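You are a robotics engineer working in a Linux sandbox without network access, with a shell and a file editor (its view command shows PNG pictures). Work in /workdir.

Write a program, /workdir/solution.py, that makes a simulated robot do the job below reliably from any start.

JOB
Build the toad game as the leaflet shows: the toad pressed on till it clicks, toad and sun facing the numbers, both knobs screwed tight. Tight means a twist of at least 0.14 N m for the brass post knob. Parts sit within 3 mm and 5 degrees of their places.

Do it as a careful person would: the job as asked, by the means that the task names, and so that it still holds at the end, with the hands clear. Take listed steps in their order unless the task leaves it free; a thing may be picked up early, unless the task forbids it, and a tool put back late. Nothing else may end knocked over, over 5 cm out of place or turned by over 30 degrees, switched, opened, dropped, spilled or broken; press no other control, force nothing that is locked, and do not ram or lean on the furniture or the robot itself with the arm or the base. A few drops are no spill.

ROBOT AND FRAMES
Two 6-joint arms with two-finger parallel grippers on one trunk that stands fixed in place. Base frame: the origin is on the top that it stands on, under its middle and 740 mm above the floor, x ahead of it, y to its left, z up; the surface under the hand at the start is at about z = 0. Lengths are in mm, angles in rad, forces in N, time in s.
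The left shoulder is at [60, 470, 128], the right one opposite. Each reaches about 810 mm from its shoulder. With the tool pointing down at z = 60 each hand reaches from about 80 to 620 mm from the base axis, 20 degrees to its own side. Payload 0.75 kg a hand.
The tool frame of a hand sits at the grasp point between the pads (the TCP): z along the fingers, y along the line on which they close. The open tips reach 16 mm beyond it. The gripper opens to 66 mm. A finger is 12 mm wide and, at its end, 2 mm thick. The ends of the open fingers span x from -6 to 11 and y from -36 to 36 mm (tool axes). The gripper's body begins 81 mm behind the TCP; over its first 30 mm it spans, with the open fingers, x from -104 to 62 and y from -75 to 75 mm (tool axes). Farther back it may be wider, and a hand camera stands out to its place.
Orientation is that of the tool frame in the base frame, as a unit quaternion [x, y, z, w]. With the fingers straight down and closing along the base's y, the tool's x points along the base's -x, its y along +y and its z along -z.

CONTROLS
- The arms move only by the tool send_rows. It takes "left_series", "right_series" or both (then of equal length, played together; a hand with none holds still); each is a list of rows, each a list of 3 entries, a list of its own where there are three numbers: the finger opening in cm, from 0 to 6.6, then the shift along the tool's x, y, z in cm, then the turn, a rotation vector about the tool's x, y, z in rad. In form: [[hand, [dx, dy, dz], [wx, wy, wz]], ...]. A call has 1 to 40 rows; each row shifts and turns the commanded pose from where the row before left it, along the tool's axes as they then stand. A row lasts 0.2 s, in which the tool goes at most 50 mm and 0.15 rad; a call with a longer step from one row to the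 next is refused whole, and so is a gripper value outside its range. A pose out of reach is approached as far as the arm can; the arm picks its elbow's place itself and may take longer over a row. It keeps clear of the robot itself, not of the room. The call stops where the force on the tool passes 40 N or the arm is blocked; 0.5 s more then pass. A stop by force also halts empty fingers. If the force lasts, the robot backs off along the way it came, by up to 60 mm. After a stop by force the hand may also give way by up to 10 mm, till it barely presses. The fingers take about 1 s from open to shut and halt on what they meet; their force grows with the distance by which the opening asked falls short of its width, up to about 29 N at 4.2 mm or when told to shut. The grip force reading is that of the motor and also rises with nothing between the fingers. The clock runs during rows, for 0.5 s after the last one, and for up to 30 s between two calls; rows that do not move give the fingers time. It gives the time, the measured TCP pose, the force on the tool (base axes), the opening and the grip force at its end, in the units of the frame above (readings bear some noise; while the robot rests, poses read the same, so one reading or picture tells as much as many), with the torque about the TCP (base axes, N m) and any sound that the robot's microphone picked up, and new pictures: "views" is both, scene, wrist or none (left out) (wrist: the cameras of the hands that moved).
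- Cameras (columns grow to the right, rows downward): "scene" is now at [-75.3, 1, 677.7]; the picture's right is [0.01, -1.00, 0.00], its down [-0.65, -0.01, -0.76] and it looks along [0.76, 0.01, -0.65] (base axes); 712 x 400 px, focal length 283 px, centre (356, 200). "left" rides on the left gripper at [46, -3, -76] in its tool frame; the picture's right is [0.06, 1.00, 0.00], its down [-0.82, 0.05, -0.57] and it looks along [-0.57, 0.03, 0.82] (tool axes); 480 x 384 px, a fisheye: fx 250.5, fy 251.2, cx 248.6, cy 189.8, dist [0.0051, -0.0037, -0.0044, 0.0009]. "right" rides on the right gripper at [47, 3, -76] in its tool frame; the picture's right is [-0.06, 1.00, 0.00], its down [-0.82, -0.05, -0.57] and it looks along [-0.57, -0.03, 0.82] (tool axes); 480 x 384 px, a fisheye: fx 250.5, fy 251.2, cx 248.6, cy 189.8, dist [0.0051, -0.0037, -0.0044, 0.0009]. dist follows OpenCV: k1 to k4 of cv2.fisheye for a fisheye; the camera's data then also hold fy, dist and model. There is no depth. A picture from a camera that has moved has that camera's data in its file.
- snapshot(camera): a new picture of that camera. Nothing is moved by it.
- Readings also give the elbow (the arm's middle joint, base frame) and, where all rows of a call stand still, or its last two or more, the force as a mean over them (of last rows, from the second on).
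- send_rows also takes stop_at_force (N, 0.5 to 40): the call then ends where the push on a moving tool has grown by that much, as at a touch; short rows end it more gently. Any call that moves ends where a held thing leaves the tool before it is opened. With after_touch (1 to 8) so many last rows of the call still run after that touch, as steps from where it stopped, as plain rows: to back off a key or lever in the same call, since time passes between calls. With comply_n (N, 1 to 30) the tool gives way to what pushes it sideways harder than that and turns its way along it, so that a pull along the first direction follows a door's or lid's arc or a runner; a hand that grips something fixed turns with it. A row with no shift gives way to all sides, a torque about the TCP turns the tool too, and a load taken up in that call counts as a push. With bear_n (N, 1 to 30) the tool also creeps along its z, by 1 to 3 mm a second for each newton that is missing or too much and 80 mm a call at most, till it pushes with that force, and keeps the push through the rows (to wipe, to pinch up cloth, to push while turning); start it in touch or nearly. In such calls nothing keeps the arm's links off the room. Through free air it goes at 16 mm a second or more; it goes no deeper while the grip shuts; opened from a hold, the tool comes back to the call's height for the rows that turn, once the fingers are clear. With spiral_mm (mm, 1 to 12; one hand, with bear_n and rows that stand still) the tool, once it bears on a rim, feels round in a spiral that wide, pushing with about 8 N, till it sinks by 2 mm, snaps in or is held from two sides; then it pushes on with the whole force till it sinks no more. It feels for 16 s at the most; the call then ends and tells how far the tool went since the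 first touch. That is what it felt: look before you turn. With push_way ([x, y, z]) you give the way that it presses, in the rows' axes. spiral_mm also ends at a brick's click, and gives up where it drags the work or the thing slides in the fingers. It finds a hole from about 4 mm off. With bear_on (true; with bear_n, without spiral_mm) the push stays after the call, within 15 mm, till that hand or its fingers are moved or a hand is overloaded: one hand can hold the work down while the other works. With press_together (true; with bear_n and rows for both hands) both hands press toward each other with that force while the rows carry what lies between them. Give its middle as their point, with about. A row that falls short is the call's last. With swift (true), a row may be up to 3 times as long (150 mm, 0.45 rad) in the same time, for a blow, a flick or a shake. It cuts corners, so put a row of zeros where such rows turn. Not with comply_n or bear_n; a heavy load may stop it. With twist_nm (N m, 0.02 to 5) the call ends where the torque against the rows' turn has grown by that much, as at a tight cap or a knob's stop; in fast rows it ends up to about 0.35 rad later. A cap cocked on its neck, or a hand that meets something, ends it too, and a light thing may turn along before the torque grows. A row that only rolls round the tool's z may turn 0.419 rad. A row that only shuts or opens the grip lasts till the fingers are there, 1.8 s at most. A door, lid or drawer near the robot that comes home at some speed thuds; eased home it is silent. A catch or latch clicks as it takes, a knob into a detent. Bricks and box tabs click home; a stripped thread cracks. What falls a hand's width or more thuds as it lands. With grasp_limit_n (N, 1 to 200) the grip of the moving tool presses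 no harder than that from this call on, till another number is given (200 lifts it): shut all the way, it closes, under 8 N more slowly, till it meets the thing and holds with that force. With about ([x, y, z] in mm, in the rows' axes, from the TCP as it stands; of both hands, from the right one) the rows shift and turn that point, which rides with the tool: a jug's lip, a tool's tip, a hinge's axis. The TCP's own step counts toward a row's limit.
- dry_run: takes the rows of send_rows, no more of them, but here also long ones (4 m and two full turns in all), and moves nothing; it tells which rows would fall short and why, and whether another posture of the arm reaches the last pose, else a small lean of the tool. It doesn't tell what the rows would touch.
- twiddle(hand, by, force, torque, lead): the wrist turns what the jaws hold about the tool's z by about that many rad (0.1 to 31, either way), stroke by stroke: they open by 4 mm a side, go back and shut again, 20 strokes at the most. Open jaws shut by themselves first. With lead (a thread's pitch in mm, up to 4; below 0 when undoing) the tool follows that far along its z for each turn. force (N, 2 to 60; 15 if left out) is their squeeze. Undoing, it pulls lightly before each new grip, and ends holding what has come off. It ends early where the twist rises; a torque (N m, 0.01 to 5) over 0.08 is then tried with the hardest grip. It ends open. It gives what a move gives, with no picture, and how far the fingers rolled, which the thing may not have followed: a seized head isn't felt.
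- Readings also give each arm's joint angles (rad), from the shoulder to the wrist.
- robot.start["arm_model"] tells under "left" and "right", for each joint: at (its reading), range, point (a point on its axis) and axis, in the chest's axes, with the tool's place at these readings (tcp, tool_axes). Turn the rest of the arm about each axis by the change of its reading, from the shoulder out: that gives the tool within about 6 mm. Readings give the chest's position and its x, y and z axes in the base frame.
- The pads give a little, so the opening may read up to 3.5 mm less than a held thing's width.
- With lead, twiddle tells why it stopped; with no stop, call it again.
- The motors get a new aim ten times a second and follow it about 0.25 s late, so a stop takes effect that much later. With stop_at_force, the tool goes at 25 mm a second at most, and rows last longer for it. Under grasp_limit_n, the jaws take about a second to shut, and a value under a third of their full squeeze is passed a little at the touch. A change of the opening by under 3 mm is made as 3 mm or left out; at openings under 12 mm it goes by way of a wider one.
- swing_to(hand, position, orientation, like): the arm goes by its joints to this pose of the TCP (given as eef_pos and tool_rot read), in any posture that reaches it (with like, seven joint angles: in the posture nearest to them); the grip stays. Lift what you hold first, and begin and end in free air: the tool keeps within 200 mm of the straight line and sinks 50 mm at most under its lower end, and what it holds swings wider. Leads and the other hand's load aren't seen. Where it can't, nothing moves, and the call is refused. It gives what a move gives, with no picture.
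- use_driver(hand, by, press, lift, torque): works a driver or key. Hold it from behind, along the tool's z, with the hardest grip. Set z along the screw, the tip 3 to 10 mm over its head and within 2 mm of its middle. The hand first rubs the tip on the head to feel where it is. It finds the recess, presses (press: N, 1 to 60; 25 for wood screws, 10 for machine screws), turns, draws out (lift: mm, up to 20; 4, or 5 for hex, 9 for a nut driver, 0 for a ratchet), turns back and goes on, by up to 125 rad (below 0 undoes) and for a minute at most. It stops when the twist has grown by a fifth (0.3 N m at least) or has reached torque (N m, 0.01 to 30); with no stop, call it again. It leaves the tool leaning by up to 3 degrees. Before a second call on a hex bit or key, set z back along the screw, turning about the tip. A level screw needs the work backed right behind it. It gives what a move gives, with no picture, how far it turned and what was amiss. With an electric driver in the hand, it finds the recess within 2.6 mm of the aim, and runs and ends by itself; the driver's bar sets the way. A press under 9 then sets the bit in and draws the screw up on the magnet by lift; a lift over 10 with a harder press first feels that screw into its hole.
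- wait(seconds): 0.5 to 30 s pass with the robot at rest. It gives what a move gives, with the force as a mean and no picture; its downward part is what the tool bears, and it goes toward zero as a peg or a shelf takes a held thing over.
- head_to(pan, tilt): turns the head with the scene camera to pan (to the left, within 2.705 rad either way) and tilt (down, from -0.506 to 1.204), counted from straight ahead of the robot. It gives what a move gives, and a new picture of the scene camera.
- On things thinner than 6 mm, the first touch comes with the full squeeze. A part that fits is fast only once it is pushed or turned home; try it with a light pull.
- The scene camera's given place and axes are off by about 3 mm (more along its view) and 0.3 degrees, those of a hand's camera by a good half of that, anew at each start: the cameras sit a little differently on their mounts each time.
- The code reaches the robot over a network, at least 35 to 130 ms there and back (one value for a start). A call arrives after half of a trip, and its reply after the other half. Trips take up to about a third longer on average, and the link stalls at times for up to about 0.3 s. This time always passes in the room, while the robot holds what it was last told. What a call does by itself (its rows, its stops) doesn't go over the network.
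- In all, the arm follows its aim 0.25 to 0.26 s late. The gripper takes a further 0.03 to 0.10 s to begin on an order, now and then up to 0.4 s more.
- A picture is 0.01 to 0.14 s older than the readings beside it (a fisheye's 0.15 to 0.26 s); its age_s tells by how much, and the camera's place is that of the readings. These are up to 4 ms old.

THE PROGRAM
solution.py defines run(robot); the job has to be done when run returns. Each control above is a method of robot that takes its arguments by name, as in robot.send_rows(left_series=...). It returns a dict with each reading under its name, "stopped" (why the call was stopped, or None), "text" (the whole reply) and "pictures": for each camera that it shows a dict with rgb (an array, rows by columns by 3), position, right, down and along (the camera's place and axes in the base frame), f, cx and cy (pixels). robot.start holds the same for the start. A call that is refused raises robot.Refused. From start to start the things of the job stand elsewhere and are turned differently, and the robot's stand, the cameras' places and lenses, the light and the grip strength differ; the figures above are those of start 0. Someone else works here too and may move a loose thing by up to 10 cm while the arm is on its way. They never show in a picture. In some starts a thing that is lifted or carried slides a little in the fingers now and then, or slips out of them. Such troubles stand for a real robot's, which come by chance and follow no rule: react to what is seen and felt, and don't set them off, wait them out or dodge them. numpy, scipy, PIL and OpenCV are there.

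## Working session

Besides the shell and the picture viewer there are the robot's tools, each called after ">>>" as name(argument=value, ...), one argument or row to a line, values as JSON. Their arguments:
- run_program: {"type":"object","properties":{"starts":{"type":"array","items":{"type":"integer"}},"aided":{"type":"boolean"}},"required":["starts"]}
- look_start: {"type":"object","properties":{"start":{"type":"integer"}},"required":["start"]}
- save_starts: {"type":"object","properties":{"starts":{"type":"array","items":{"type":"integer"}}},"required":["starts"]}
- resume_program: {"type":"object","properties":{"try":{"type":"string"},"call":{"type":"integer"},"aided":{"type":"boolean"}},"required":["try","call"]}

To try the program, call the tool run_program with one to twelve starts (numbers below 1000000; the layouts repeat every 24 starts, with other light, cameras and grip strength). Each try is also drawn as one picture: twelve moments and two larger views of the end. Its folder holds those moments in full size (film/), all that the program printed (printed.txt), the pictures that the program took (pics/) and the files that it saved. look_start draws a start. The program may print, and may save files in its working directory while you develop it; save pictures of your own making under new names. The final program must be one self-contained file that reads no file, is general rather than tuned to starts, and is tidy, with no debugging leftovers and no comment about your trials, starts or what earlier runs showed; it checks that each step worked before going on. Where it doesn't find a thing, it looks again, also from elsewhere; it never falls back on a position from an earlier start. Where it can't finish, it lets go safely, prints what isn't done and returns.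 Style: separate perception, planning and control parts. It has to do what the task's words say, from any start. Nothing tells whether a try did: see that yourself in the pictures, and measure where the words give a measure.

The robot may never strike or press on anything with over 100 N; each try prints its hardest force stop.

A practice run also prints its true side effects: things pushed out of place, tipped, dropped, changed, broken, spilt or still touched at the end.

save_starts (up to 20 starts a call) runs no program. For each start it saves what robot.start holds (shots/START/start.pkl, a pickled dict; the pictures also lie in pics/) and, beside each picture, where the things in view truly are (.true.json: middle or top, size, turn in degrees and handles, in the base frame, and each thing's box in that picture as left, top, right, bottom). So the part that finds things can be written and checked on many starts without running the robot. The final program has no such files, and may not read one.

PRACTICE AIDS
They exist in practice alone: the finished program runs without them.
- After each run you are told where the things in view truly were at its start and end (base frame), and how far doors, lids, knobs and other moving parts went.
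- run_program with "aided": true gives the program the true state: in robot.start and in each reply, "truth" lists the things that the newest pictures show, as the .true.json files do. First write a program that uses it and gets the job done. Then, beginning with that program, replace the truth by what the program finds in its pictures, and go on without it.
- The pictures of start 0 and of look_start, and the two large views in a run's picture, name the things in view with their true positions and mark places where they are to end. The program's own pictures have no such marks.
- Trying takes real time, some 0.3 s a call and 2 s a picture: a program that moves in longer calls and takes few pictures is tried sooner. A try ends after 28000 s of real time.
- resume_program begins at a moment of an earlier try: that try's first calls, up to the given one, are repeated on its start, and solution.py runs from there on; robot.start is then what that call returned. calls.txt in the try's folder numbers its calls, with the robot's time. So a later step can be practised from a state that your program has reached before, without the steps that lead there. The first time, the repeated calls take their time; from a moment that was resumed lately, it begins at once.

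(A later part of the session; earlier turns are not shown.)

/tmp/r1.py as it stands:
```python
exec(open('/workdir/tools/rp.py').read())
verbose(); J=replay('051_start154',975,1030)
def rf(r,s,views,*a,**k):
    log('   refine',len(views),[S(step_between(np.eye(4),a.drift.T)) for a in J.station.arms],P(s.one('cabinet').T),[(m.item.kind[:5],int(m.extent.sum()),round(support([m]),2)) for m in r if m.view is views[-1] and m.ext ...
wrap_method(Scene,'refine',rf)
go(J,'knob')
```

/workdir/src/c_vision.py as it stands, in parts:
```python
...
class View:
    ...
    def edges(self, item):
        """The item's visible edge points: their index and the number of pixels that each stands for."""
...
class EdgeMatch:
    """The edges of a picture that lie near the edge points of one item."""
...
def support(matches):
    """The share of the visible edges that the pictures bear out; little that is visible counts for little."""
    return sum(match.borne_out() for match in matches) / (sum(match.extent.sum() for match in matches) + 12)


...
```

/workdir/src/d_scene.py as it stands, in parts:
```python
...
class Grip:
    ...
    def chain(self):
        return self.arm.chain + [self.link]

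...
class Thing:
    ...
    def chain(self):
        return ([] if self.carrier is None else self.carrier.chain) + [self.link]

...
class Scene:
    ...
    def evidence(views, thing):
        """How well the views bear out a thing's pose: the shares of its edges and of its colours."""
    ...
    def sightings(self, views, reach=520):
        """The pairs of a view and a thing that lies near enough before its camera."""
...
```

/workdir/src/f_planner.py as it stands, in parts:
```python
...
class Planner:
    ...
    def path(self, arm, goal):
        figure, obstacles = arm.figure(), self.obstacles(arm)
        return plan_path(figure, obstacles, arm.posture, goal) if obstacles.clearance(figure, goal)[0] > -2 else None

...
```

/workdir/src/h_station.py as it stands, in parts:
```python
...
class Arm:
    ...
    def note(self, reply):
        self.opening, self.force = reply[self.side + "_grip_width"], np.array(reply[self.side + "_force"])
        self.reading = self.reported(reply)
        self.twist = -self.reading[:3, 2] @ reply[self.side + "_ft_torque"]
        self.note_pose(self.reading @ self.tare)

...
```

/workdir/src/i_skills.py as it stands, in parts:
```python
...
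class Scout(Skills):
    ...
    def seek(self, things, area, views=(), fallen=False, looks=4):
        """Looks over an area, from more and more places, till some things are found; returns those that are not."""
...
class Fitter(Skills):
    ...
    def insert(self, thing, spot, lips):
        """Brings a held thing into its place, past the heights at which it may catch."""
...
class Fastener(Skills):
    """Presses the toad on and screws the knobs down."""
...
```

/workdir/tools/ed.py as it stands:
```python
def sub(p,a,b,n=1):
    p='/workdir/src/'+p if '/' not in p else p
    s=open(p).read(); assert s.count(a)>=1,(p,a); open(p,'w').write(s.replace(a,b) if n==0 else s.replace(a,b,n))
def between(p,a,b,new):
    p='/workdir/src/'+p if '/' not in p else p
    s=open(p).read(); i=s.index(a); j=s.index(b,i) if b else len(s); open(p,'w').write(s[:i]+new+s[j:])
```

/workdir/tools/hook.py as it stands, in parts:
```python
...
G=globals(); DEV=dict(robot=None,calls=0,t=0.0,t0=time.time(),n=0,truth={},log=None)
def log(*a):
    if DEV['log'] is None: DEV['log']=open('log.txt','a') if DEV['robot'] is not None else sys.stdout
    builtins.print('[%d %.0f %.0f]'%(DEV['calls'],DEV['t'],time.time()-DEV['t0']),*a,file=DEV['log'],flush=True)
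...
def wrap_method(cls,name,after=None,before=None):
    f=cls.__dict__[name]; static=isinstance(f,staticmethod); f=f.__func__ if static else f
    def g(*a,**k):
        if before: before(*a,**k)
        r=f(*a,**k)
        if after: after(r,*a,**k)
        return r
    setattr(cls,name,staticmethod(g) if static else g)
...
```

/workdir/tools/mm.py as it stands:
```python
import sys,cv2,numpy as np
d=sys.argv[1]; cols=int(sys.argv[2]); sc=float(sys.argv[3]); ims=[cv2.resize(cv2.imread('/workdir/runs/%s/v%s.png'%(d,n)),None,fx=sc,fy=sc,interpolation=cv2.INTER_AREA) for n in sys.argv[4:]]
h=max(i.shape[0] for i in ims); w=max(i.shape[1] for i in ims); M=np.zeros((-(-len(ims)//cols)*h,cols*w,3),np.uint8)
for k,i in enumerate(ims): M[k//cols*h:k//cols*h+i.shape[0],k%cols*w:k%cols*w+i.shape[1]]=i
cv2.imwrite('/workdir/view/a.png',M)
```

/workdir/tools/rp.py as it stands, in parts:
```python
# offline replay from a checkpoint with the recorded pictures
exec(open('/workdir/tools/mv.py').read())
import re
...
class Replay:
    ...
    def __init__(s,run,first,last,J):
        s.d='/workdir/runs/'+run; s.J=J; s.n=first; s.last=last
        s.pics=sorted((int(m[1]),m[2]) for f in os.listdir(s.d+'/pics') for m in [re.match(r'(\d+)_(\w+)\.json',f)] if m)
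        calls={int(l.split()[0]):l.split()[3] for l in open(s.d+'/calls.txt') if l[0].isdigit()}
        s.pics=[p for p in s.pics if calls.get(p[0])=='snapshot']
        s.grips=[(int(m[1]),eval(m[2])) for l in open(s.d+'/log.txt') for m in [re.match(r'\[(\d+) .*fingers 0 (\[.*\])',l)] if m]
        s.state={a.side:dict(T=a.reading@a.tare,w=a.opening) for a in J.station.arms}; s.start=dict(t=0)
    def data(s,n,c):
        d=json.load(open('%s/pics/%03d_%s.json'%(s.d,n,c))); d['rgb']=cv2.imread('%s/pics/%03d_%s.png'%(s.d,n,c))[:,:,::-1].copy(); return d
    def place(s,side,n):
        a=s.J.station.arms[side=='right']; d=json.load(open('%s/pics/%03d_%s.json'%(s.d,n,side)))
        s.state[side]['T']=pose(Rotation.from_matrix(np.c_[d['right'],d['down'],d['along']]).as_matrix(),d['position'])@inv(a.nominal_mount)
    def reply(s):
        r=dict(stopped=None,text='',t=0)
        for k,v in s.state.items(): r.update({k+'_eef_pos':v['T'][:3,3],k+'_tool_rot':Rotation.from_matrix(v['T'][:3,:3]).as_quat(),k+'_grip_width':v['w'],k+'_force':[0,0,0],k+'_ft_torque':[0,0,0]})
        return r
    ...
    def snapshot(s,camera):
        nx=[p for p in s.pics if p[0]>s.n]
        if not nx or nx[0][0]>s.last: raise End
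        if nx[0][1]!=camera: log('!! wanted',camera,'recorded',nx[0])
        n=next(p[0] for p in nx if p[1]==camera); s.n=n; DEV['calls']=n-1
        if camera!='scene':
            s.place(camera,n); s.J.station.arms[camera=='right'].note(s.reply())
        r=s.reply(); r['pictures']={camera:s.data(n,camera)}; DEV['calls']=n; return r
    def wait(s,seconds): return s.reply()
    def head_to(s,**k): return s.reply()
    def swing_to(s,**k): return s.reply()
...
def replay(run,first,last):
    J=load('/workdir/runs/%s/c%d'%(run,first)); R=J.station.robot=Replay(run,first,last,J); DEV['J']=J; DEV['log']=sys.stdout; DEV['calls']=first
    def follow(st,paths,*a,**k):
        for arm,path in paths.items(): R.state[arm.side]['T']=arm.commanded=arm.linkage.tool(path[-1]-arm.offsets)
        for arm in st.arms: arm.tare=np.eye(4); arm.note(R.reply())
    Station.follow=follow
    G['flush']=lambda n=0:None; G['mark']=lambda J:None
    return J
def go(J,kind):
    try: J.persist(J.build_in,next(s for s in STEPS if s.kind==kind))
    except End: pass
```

```bash
cd /workdir; python3 - <<'E'
import sys; sys.path.insert(0,'/workdir/tools')
from ed import *
sub('/workdir/tools/rp.py',"""        s.pics=[p for p in s.pics if calls.get(p[0])=='snapshot']
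""","""        cs=[c for c in sorted(calls) if calls[c] in('snapshot','head_to')]; ps=[p for p in s.pics if p[0]>0]; assert len(cs)==len(ps),(len(cs),len(ps))
        s.file={c:p[0] for c,p in zip(cs,ps)}; s.pics=[(c,p[1]) for c,p in zip(cs,ps) if calls[c]=='snapshot']
""")
sub('/workdir/tools/rp.py',"""    def data(s,n,c):
""","""    def data(s,n,c):
        n=s.file[n]
""")
sub('/workdir/tools/rp.py',"%(s.d,n,side)))","%(s.d,s.file[n],side)))")
E
python3 /tmp/r1.py 2>&1 | cut -c1-420
```

```text
[975 0 0] ===== build_in knob
[976 0 0]    refine 1 ['(-0.33 -1.16 0.01 | -0.11 0.05 -0.28)', '(0.69 0.11 0.33 | -0.02 0.22 -0.32)'] (428.0 57.5 0.0 | -0.0 -0.0 92.8) [('cabin', 915, np.float64(0.93)), ('deck', 370, np.float64(0.94)), ('deck ', 941, np.float64(0.93)), ('board', 1210, np.float64(0.93)), ('side ', 186, np.float64(0.9)), ('side ', 105, np.float64(0.8)), ('toad', 105, np.float64(0.83)), ('wheel', 120, np.float64(0.85)), ('knob', 78, 
[976 0 1] table [('cabinet', 0.93), ('deck tray', 0.93), ('leaflet', 0.84), ('board tray', 0.93)]
[976 0 1] ROUTE knob left fit 2.1 pad[-2  2 12] lean0 w25 (321.1 177.0 106.0 | 0.0 -0.0 -27.2) None
[976 0 13] ROUTE knob left rest 28.3 pad[-2  2 13] lean20 w25 (430.0 0.0 66.0 | 0.0 0.0 105.0) None
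[976 0 24] ROUTE knob right rest 27.9 pad[ 1  3 13] lean30 w25 (420.0 -2.5 66.0 | 0.0 0.0 -90.0) None
[976 0 24] ROUTE knob right fit 2.5 pad[-2 -3 12] lean0 w25 (333.2 -71.9 106.0 | -0.0 -0.0 32.8) None
[976 0 25] ROUTE knob left fit 2.1 pad[-2  2 12] lean0 w25 (321.1 177.0 106.0 | 0.0 -0.0 -27.2) None
[980 0 25]    refine 1 ['(1.00 1.30 -2.60 | 0.15 0.27 0.03)', '(0.69 0.11 0.33 | -0.02 0.22 -0.32)'] (429.4 54.9 -0.0 | 0.0 0.0 91.5) [('cabin', 202, np.float64(0.82)), ('board', 1675, np.float64(0.76)), ('side ', 41, np.float64(0.72)), ('knob', 347, np.float64(0.8))]
[980 0 25] sight knob True [0.81 0.92] (315.4 351.9 0.0 | 0.0 -0.0 15.5) 
[983 0 25]    refine 2 ['(1.12 1.05 -2.08 | 0.03 0.26 0.06)', '(0.69 0.11 0.33 | -0.02 0.22 -0.32)'] (431.6 53.2 -0.0 | 0.0 0.0 91.4) [('cabin', 122, np.float64(0.88)), ('board', 1574, np.float64(0.78)), ('side ', 19, np.float64(0.59)), ('knob', 409, np.float64(0.79))]
[983 0 25] sight knob True [0.81 0.92] (315.3 351.9 0.0 | 0.0 -0.0 15.3) 
[983 0 25] fingers 0 [25.9]
[988 0 25]    refine 1 ['(1.54 0.98 -4.24 | -0.27 0.63 0.06)', '(0.69 0.11 0.33 | -0.02 0.22 -0.32)'] (431.6 53.2 -0.0 | 0.0 0.0 91.6) [('cabin', 73, np.float64(0.85)), ('board', 1313, np.float64(0.79)), ('knob', 302, np.float64(0.8))]
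[988 0 25] sight knob True [0.79 0.96] (314.9 354.6 28.3 | 1.8 1.7 15.1) 
[988 0 26] ROUTE knob left fit 0.9 pad[-2  2  9] lean2 w26 (327.2 175.0 106.0 | -0.0 0.0 16.6) None
[992 0 26]    refine 1 ['(0.27 -0.11 -6.34 | 0.90 0.38 0.28)', '(0.69 0.11 0.33 | -0.02 0.22 -0.32)'] (433.4 53.9 -0.0 | -0.0 0.0 91.1) [('cabin', 692, np.float64(0.58)), ('deck', 399, np.float64(0.59)), ('board', 903, np.float64(0.69)), ('side ', 13, np.float64(0.46)), ('wheel', 253, np.float64(0.7)), ('knob', 294, np.float64(0.8)), ('bridg', 273, np.float64(0.76)), ('sun b', 22, np.float64(0.11))]
[992 0 26] sight knob True [0.81 0.94] (327.1 173.8 136.6 | -3.1 -1.9 16.2) 
[996 0 27]    refine 2 ['(4.47 -0.38 -8.96 | 1.16 0.49 0.93)', '(3.11 -1.99 -0.62 | -0.41 -0.19 0.14)'] (430.7 56.5 -0.0 | -0.0 0.0 92.3) [('cabin', 657, np.float64(0.87)), ('deck', 277, np.float64(0.92)), ('board', 1050, np.float64(0.82)), ('side ', 478, np.float64(0.94)), ('bridg', 56, np.float64(0.53)), ('sun b', 442, np.float64(0.85))]
[999 0 28]    refine 3 ['(6.04 0.39 -9.46 | 1.47 0.40 1.23)', '(1.76 0.19 0.23 | -0.18 -0.05 0.12)'] (429.4 57.2 0.0 | 0.0 -0.0 92.7) [('cabin', 524, np.float64(0.91)), ('deck', 410, np.float64(0.95)), ('board', 188, np.float64(0.85)), ('side ', 301, np.float64(0.93)), ('toad', 737, np.float64(0.76)), ('sun b', 494, np.float64(0.89))]
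[999 0 28]    refine 3 ['(6.89 1.03 -9.22 | 1.64 0.24 1.39)', '(1.34 0.12 0.51 | -0.21 -0.06 0.09)'] (429.1 57.3 0.0 | 0.0 -0.0 92.7) [('cabin', 524, np.float64(0.91)), ('deck', 408, np.float64(0.95)), ('board', 188, np.float64(0.86)), ('side ', 303, np.float64(0.93)), ('toad', 737, np.float64(0.76)), ('sun b', 494, np.float64(0.89))]
[999 0 29] in hand (0.00 0.00 0.00 | 0.00 0.00 0.00)
[999 0 30]    refine 3 ['(7.18 1.25 -9.02 | 1.64 0.16 1.50)', '(1.15 0.04 0.67 | -0.22 -0.05 0.07)'] (428.9 57.5 0.0 | -0.0 -0.0 92.8) [('cabin', 524, np.float64(0.91)), ('deck', 408, np.float64(0.95)), ('board', 184, np.float64(0.85)), ('side ', 304, np.float64(0.93)), ('toad', 735, np.float64(0.76)), ('sun b', 493, np.float64(0.89))]
[999 0 30] sight knob True [0.68 0.82] (321.5 178.2 139.2 | -3.6 -2.0 15.8) 
[999 0 30] observed 3 x -0.4..-0.1 y 1.2..1.8 z 33.2..33.2 (1.07 -0.09 -2.95 | -0.35 -2.16 -0.91) [0.82 0.76]
[1006 0 31]    refine 5 ['(2.72 1.55 -2.82 | 0.81 0.24 0.55)', '(-1.66 -0.53 2.56 | -0.02 0.34 0.46)'] (425.9 59.2 0.0 | 0.0 0.0 92.2) [('cabin', 520, np.float64(0.91)), ('deck', 405, np.float64(0.95)), ('board', 185, np.float64(0.87)), ('side ', 299, np.float64(0.93)), ('toad', 709, np.float64(0.78)), ('sun b', 485, np.float64(0.89))]
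[1006 0 31] watch x -0.0..-0.0 y 0.0..0.0 z 15.0..15.0 | x -0.4..0.9 y 1.2..1.7 z 18.7..18.8 [0.67 0.96]
[1013 0 32]    refine 7 ['(1.86 1.62 -1.35 | 0.47 0.15 0.32)', '(-1.32 -0.71 2.78 | -0.11 0.31 0.29)'] (426.6 59.1 0.0 | 0.0 0.0 92.3) [('cabin', 519, np.float64(0.9)), ('deck', 404, np.float64(0.96)), ('board', 183, np.float64(0.85)), ('side ', 299, np.float64(0.93)), ('toad', 684, np.float64(0.76)), ('sun b', 482, np.float64(0.91))]
[1013 0 33] watch x 0.0..0.0 y -0.0..-0.0 z 15.0..15.0 | x -2.5..-1.2 y 6.4..7.0 z 23.1..23.3 [0.69 0.96]
[1024 0 34]    refine 9 ['(1.24 1.55 -0.91 | 0.36 0.08 0.19)', '(-0.68 -0.73 2.65 | -0.15 0.25 0.18)'] (427.4 58.9 -0.0 | 0.0 0.0 92.5) [('cabin', 518, np.float64(0.91)), ('deck', 402, np.float64(0.95)), ('board', 181, np.float64(0.86)), ('side ', 298, np.float64(0.94)), ('toad', 677, np.float64(0.76)), ('sun b', 477, np.float64(0.92))]
[1024 0 34] watch x 0.0..0.0 y -0.0..-0.0 z 15.0..15.0 | x -3.0..-1.7 y 7.1..8.1 z 13.2..13.3 [0.73 0.97]
```

```bash
cd /workdir; cat > /tmp/r2.py <<'E'
exec(open('/workdir/tools/rp.py').read())
run=sys.argv[1]
import re
marks=[(int(m[1]),m[2]) for l in open('/workdir/runs/%s/log.txt'%run) for m in [re.match(r'\[(\d+) .*===== build_in (.*)',l.strip())] if m]
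def backing(sc,view):
    ms=[EdgeMatch(view,t) for _,t in sc.sightings([view]) if not t.held]
    for m in ms: m.seek(2)
    return '%.2f/%d'%(support(ms),sum(m.extent.sum() for m in ms))
def ev(sc,v,th): return '%.2f/%d'%(sc.evidence([v],th)[0],v.edges(th)[1].sum())
def ob(r,s,th,spot,*a,**k):
    log('OBS',th.kind,'back',[backing(s.scene,v) for v in r],'thing',[ev(s.scene,v,twin(v,th)) for v in r])
def twin(v,th): return next(i for i in v.items if i.chain[-1] is th.link)
def wa(r,s,th,*a):
    if th.held: log('  watch back',[backing(s.scene,v) for v in r[-2:]],'thing',[ev(s.scene,v,twin(v,th)) for v in r[-2:]])
wrap_method(Fitter,'observe',ob); wrap_method(Fitter,'watch',wa)
G['print']=lambda *a:log('PRINT',*a)
def stop(*a,**k): raise End
Fastener.screw=Fastener.press_toad=stop
for (c,kind),(c2,_) in zip(marks,marks[1:]+[(9999,0)]):
    if len(sys.argv)>2 and kind not in sys.argv[2:]: continue
    J=replay(run,c,c2)
    try: go(J,kind)
    except Exception as e: log('ERR',repr(e))
E
(python3 /tmp/r2.py 050_start153 > /tmp/o153.txt 2>&1 &  python3 /tmp/r2.py 051_start154 > /tmp/o154.txt 2>&1; wait); cut -c1-200 /tmp/o153.txt | tr -d "'"; cut -c1-200 /tmp/o154.txt | tr -d "'"
```

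```text
[103 0 10] OBS divider back [0.92/3164, 0.91/3305, 0.90/3380] thing [0.92/631, 0.88/587, 0.88/579]
[113 0 13]   watch back [0.91/2960, 0.91/3388] thing [0.91/426, 0.82/578]
[122 0 19]   watch back [0.90/2686, 0.91/3469] thing [0.92/628, 0.69/552]
[131 0 22]   watch back [0.90/2720, 0.90/3433] thing [0.92/634, 0.86/557]
[140 0 25]   watch back [0.90/2436, 0.91/3531] thing [0.92/632, 0.88/510]
[150 0 27]   watch back [0.88/2118, 0.90/3471] thing [0.93/632, 0.90/483]
[156 0 29]   watch back [0.87/2097, 0.90/3464] thing [0.90/633, 0.89/468]
[165 0 29]   watch back [0.88/1877, 0.90/3396] thing [0.92/637, 0.89/428]
[176 0 34]   watch back [0.79/2944, 0.88/3406] thing [0.56/633, 0.61/571]
[202 0 44] OBS divider back [0.89/4359, 0.87/3329, 0.85/2701] thing [0.86/497, 0.88/622, 0.82/605]
[212 0 47]   watch back [0.88/3970, 0.86/2761] thing [0.87/491, 0.63/625]
[219 0 49]   watch back [0.88/4003, 0.86/2725] thing [0.84/724, 0.60/617]
[228 0 53]   watch back [0.88/3743, 0.87/2671] thing [0.91/491, 0.73/602]
[235 0 55]   watch back [0.89/3830, 0.88/2635] thing [0.92/495, 0.89/605]
[244 0 56]   watch back [0.89/3371, 0.88/2607] thing [0.92/495, 0.87/574]
[250 0 57]   watch back [0.87/3151, 0.89/2720] thing [0.92/495, 0.89/556]
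[260 0 58]   watch back [0.86/3116, 0.89/2714] thing [0.92/490, 0.88/551]
[269 0 59]   watch back [0.86/2694, 0.88/2697] thing [0.92/495, 0.87/511]
[280 0 60]   watch back [0.85/3481, 0.84/2727] thing [0.54/466, 0.57/591]
[307 0 69] OBS deck back [0.79/75, 0.87/2130, 0.91/1034] thing [0.95/1403, 0.92/1899, 0.93/1700]
[318 0 72]   watch back [0.89/1229, 0.73/72] thing [0.45/1618, 0.94/1403]
[329 0 73]   watch back [0.90/1233, 0.90/201] thing [0.46/1624, 0.94/1403]
[334 0 73]   watch back [0.91/1328, 0.90/244] thing [0.36/1611, 0.95/1399]
[343 0 75]   watch back [0.88/1494, 0.65/430] thing [0.70/1521, 0.95/1399]
[352 0 79] PRINT Trouble: the deck has shifted in the hand.
[357 0 86] !! wanted left recorded (360, right)
[389 0 95] PRINT Trouble: the deck has shifted in the hand.
[389 0 95] !! wanted scene recorded (392, left)
[439 0 112] OBS toad back [0.94/2668, 0.92/3818] thing [0.60/895, 0.69/928]
[475 0 125] OBS toad back [0.94/3199, 0.93/3135, 0.95/3360] thing [0.65/971, 0.73/272, 0.56/273]
[482 0 128]   watch back [0.95/3209, 0.93/3086] thing [0.69/999, 0.72/274]
[491 0 130]   watch back [0.94/3021, 0.92/2928] thing [0.65/994, 0.50/261]
[501 0 154] PRINT Trouble: the toad has shifted in the hand.
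[501 0 154] !! wanted scene recorded (506, left)
[537 0 175] OBS wheel back [0.92/2934, 0.89/3045] thing [0.92/384, 0.81/413]
[551 0 176] !! wanted left recorded (552, scene)
[559 0 183] PRINT Trouble: the left arm finds no free path.
[559 0 183] !! wanted scene recorded (563, left)
[633 0 207] OBS bridge back [0.83/3373, 0.89/5030, 0.90/6119] thing [0.86/238, 0.81/223, 0.87/309]
[642 0 210]   watch back [0.86/3355, 0.90/5960] thing [0.86/242, 0.80/296]
[651 0 211]   watch back [0.84/3259, 0.90/5844] thing [0.88/243, 0.82/280]
[686 0 229] OBS bridge back [0.91/3498, 0.90/3497, 0.90/4110] thing [0.74/248, 0.79/347, 0.80/379]
[695 0 231]   watch back [0.90/3402, 0.90/3949] thing [0.86/255, 0.60/355]
[704 0 232]   watch back [0.90/3341, 0.89/3884] thing [0.83/249, 0.82/341]
[721 0 239] !! wanted left recorded (729, scene)
[736 0 241] !! wanted right recorded (743, left)
[753 0 246] OBS sun board back [0.83/2306, 0.92/1985, 0.85/2967] thing [0.88/555, 0.00/0, 0.28/177]
[763 0 247]   watch back [0.86/3511, 0.88/2802] thing [0.62/581, 0.45/968]
[768 0 249]   watch back [0.86/3537, 0.88/2757] thing [0.78/588, 0.47/983]
[777 0 253]   watch back [0.87/3477, 0.88/2728] thing [0.86/597, 0.61/852]
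[791 0 260]   watch back [0.85/3421, 0.88/2793] thing [0.90/410, 0.77/683]
[815 0 267] OBS side board back [0.87/4465, 0.90/4167, 0.90/4265] thing [0.82/481, 0.85/652, 0.88/638]
[825 0 269]   watch back [0.86/4401, 0.90/4098] thing [0.78/477, 0.73/652]
[834 0 270]   watch back [0.86/4271, 0.90/3955] thing [0.73/476, 0.85/623]
[871 0 278] PRINT Trouble: the side board is not where it was.
[871 0 278] !! wanted scene recorded (881, right)
[945 0 321] OBS knob back [0.84/3153, 0.92/3549, 0.91/2125] thing [0.84/247, 0.79/116, 0.72/135]
[950 0 325]   watch back [0.85/3049, 0.91/2140] thing [0.86/247, 0.69/134]
[960 0 327]   watch back [0.84/3015, 0.91/2150] thing [0.85/255, 0.73/132]
[967 0 334]   watch back [0.84/2968, 0.91/2175] thing [0.86/251, 0.66/133]
[976 0 334]   watch back [0.83/2953, 0.90/2158] thing [0.82/250, 0.73/133]
[1101 0 341] OBS knob back [0.86/2748, 0.91/3970, 0.91/4645] thing [0.84/267, 0.70/152, 0.50/71]
[1110 0 343]   watch back [0.91/4562, 0.84/2654] thing [0.41/66, 0.86/271]
[1116 0 345]   watch back [0.91/4573, 0.85/2742] thing [0.40/67, 0.84/268]
[1125 0 346]   watch back [0.91/4532, 0.84/2659] thing [0.56/57, 0.81/263]
[108 0 13] OBS divider back [0.87/2667, 0.91/3864, 0.89/5108] thing [0.83/437, 0.79/550, 0.77/488]
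[116 0 17]   watch back [0.86/2483, 0.90/5159] thing [0.88/431, 0.69/415]
[125 0 19]   watch back [0.87/2306, 0.88/5008] thing [0.89/431, 0.87/332]
[135 0 21]   watch back [0.86/2383, 0.89/5045] thing [0.89/431, 0.87/341]
[144 0 22]   watch back [0.85/2173, 0.87/4969] thing [0.90/423, 0.86/319]
[150 0 24]   watch back [0.82/1827, 0.87/4866] thing [0.90/432, 0.89/302]
[159 0 26]   watch back [0.83/1658, 0.87/4690] thing [0.94/430, 0.90/278]
[200 0 35] OBS divider back [0.81/4139, 0.85/4540, 0.86/4217] thing [0.90/474, 0.91/590, 0.88/483]
[209 0 38]   watch back [0.83/3844, 0.85/3950] thing [0.90/475, 0.83/595]
[218 0 39]   watch back [0.84/3368, 0.86/4108] thing [0.92/474, 0.83/577]
[223 0 42]   watch back [0.84/3562, 0.86/4013] thing [0.93/475, 0.84/590]
[232 0 44]   watch back [0.83/3276, 0.86/4117] thing [0.92/474, 0.82/558]
[239 0 47]   watch back [0.81/2961, 0.86/4078] thing [0.92/475, 0.85/528]
[249 0 48]   watch back [0.83/2877, 0.86/4058] thing [0.92/476, 0.86/528]
[258 0 49]   watch back [0.84/2501, 0.86/4020] thing [0.92/470, 0.88/492]
[269 0 52]   watch back [0.74/3289, 0.84/3955] thing [0.49/480, 0.63/531]
[300 0 64] OBS deck back [0.73/100, 0.83/2598, 0.84/978] thing [0.95/1417, 0.87/1797, 0.81/2119]
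[310 0 65]   watch back [0.87/788, 0.77/72] thing [0.81/1980, 0.95/1417]
[319 0 66]   watch back [0.87/795, 0.85/206] thing [0.36/1989, 0.95/1416]
[329 0 68]   watch back [0.86/796, 0.91/296] thing [0.16/1986, 0.95/1417]
[338 0 69]   watch back [0.67/1130, 0.92/567] thing [0.49/1740, 0.95/1244]
[346 0 74] PRINT Trouble: the deck has shifted in the hand.
[351 0 77] !! wanted left recorded (354, right)
[382 0 88] PRINT Trouble: the deck has shifted in the hand.
[382 0 88] !! wanted scene recorded (385, left)
[408 0 93] PRINT Trouble: there is no way to bring the deck to its place.
[435 0 105] OBS toad back [0.92/3132, 0.88/3296, 0.89/4444] thing [0.56/744, 0.72/782, 0.65/804]
[449 0 107]   watch back [0.88/4464, 0.94/2662] thing [0.62/777, 0.60/739]
[455 0 109]   watch back [0.89/4463, 0.93/2725] thing [0.66/768, 0.64/741]
[464 0 110]   watch back [0.88/4492, 0.94/2675] thing [0.59/730, 0.69/746]
[474 0 133] PRINT Trouble: the toad has shifted in the hand.
[474 0 133] !! wanted scene recorded (479, left)
[511 0 146] OBS wheel back [0.90/2656, 0.84/4544] thing [0.83/521, 0.76/446]
[548 0 159] OBS wheel back [0.83/3262, 0.88/4168, 0.89/5232] thing [0.76/407, 0.80/308, 0.89/657]
[554 0 161]   watch back [0.82/3129, 0.91/5198] thing [0.83/408, 0.86/629]
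[564 0 166]   watch back [0.81/3172, 0.90/5171] thing [0.82/411, 0.89/589]
[575 0 171]   watch back [0.83/3731, 0.88/5679] thing [0.62/560, 0.49/545]
[575 0 171] PRINT Trouble: the wheel sits askew in the hand.
[580 0 172] PRINT Trouble: the bridge is not where it was.
[612 0 191] OBS bridge back [0.82/3255, 0.86/4583, 0.85/4571] thing [0.81/240, 0.85/387, 0.83/391]
[621 0 194]   watch back [0.82/3279, 0.85/4538] thing [0.83/238, 0.69/350]
[630 0 196]   watch back [0.82/3237, 0.85/4415] thing [0.84/240, 0.80/260]
[668 0 216] OBS bridge back [0.85/2384, 0.93/3196, 0.88/3530] thing [0.73/392, 0.83/339, 0.82/356]
[677 0 220]   watch back [0.85/2078, 0.88/3322] thing [0.72/391, 0.82/340]
[686 0 221]   watch back [0.86/2040, 0.87/3200] thing [0.74/384, 0.82/335]
[692 0 223]   watch back [0.85/2105, 0.87/3307] thing [0.66/397, 0.76/346]
[698 0 224]   watch back [0.85/2153, 0.86/3335] thing [0.72/397, 0.75/341]
[705 0 228]   watch back [0.85/2213, 0.87/3332] thing [0.68/391, 0.76/341]
[714 0 229]   watch back [0.86/2130, 0.88/3248] thing [0.71/393, 0.80/334]
[720 0 230]   watch back [0.88/2268, 0.89/3346] thing [0.74/396, 0.85/335]
[729 0 231]   watch back [0.86/2204, 0.87/3165] thing [0.69/371, 0.83/325]
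[746 0 237] PRINT Trouble: the sun board is not where it was.
[762 0 281] !! wanted left recorded (774, scene)
[783 0 284] !! wanted right recorded (787, left)
[809 0 290] PRINT Trouble: the sun board has shifted in the hand.
[809 0 290] !! wanted scene recorded (815, left)
[869 0 298] OBS side board back [0.80/3921, 0.90/4757, 0.90/4669] thing [0.83/477, 0.91/728, 0.92/722]
[874 0 300]   watch back [0.81/3882, 0.90/4578] thing [0.71/477, 0.91/680]
[883 0 301]   watch back [0.81/3930, 0.90/4510] thing [0.75/481, 0.92/625]
[942 0 315] OBS side board back [0.91/5209, 0.82/4558, 0.84/4533] thing [0.72/538, 0.89/669, 0.75/650]
[952 0 321]   watch back [0.83/4245, 0.90/5213] thing [0.75/636, 0.79/546]
[961 0 323]   watch back [0.84/4193, 0.90/5297] thing [0.83/628, 0.79/536]
[975 0 329]   watch back [0.82/4586, 0.86/5296] thing [0.31/645, 0.76/529]
[999 0 362] OBS knob back [0.62/2540, 0.91/2968, 0.89/2637] thing [0.80/308, 0.45/98, 0.46/128]
[1006 0 363]   watch back [0.76/3488, 0.90/2595] thing [0.77/293, 0.43/157]
[1013 0 364]   watch back [0.80/3399, 0.90/2567] thing [0.78/294, 0.48/151]
[1024 0 365]   watch back [0.78/3360, 0.90/2553] thing [0.79/294, 0.56/148]
[1039 0 366] !! wanted right recorded (1040, scene)
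[1051 0 371] PRINT Trouble: the knob has shifted in the hand.
[1051 0 371] !! wanted scene recorded (1054, right)
[1197 0 378] PRINT Trouble: there is no way to bring the knob to its place.
[1198 0 379] PRINT Trouble: there is no way to bring the knob to its place.
[1199 0 380] PRINT Trouble: there is no way to bring the knob to its place.
[1200 0 380] PRINT Trouble: there is no way to bring the knob to its place.
```

```bash
cd /workdir; python3 - <<'E'
import sys; sys.path.insert(0,'/workdir/tools')
from ed import *
sub('/workdir/tools/rp.py',"""            s.place(camera,n); s.J.station.arms[camera=='right'].note(s.reply())
""","""            s.place(camera,n)
            if camera=='left' and [p for p in s.pics if n<p[0]<=n+2 and p[1]=='right']: s.place('right',next(p[0] for p in s.pics if p[0]>n))
            for a in s.J.station.arms: a.tare=np.eye(4); a.note(s.reply())
""")
E
python3 tools/mm.py 051_start154 2 0.8 980 983 988 992
```

```text
(no output)
```

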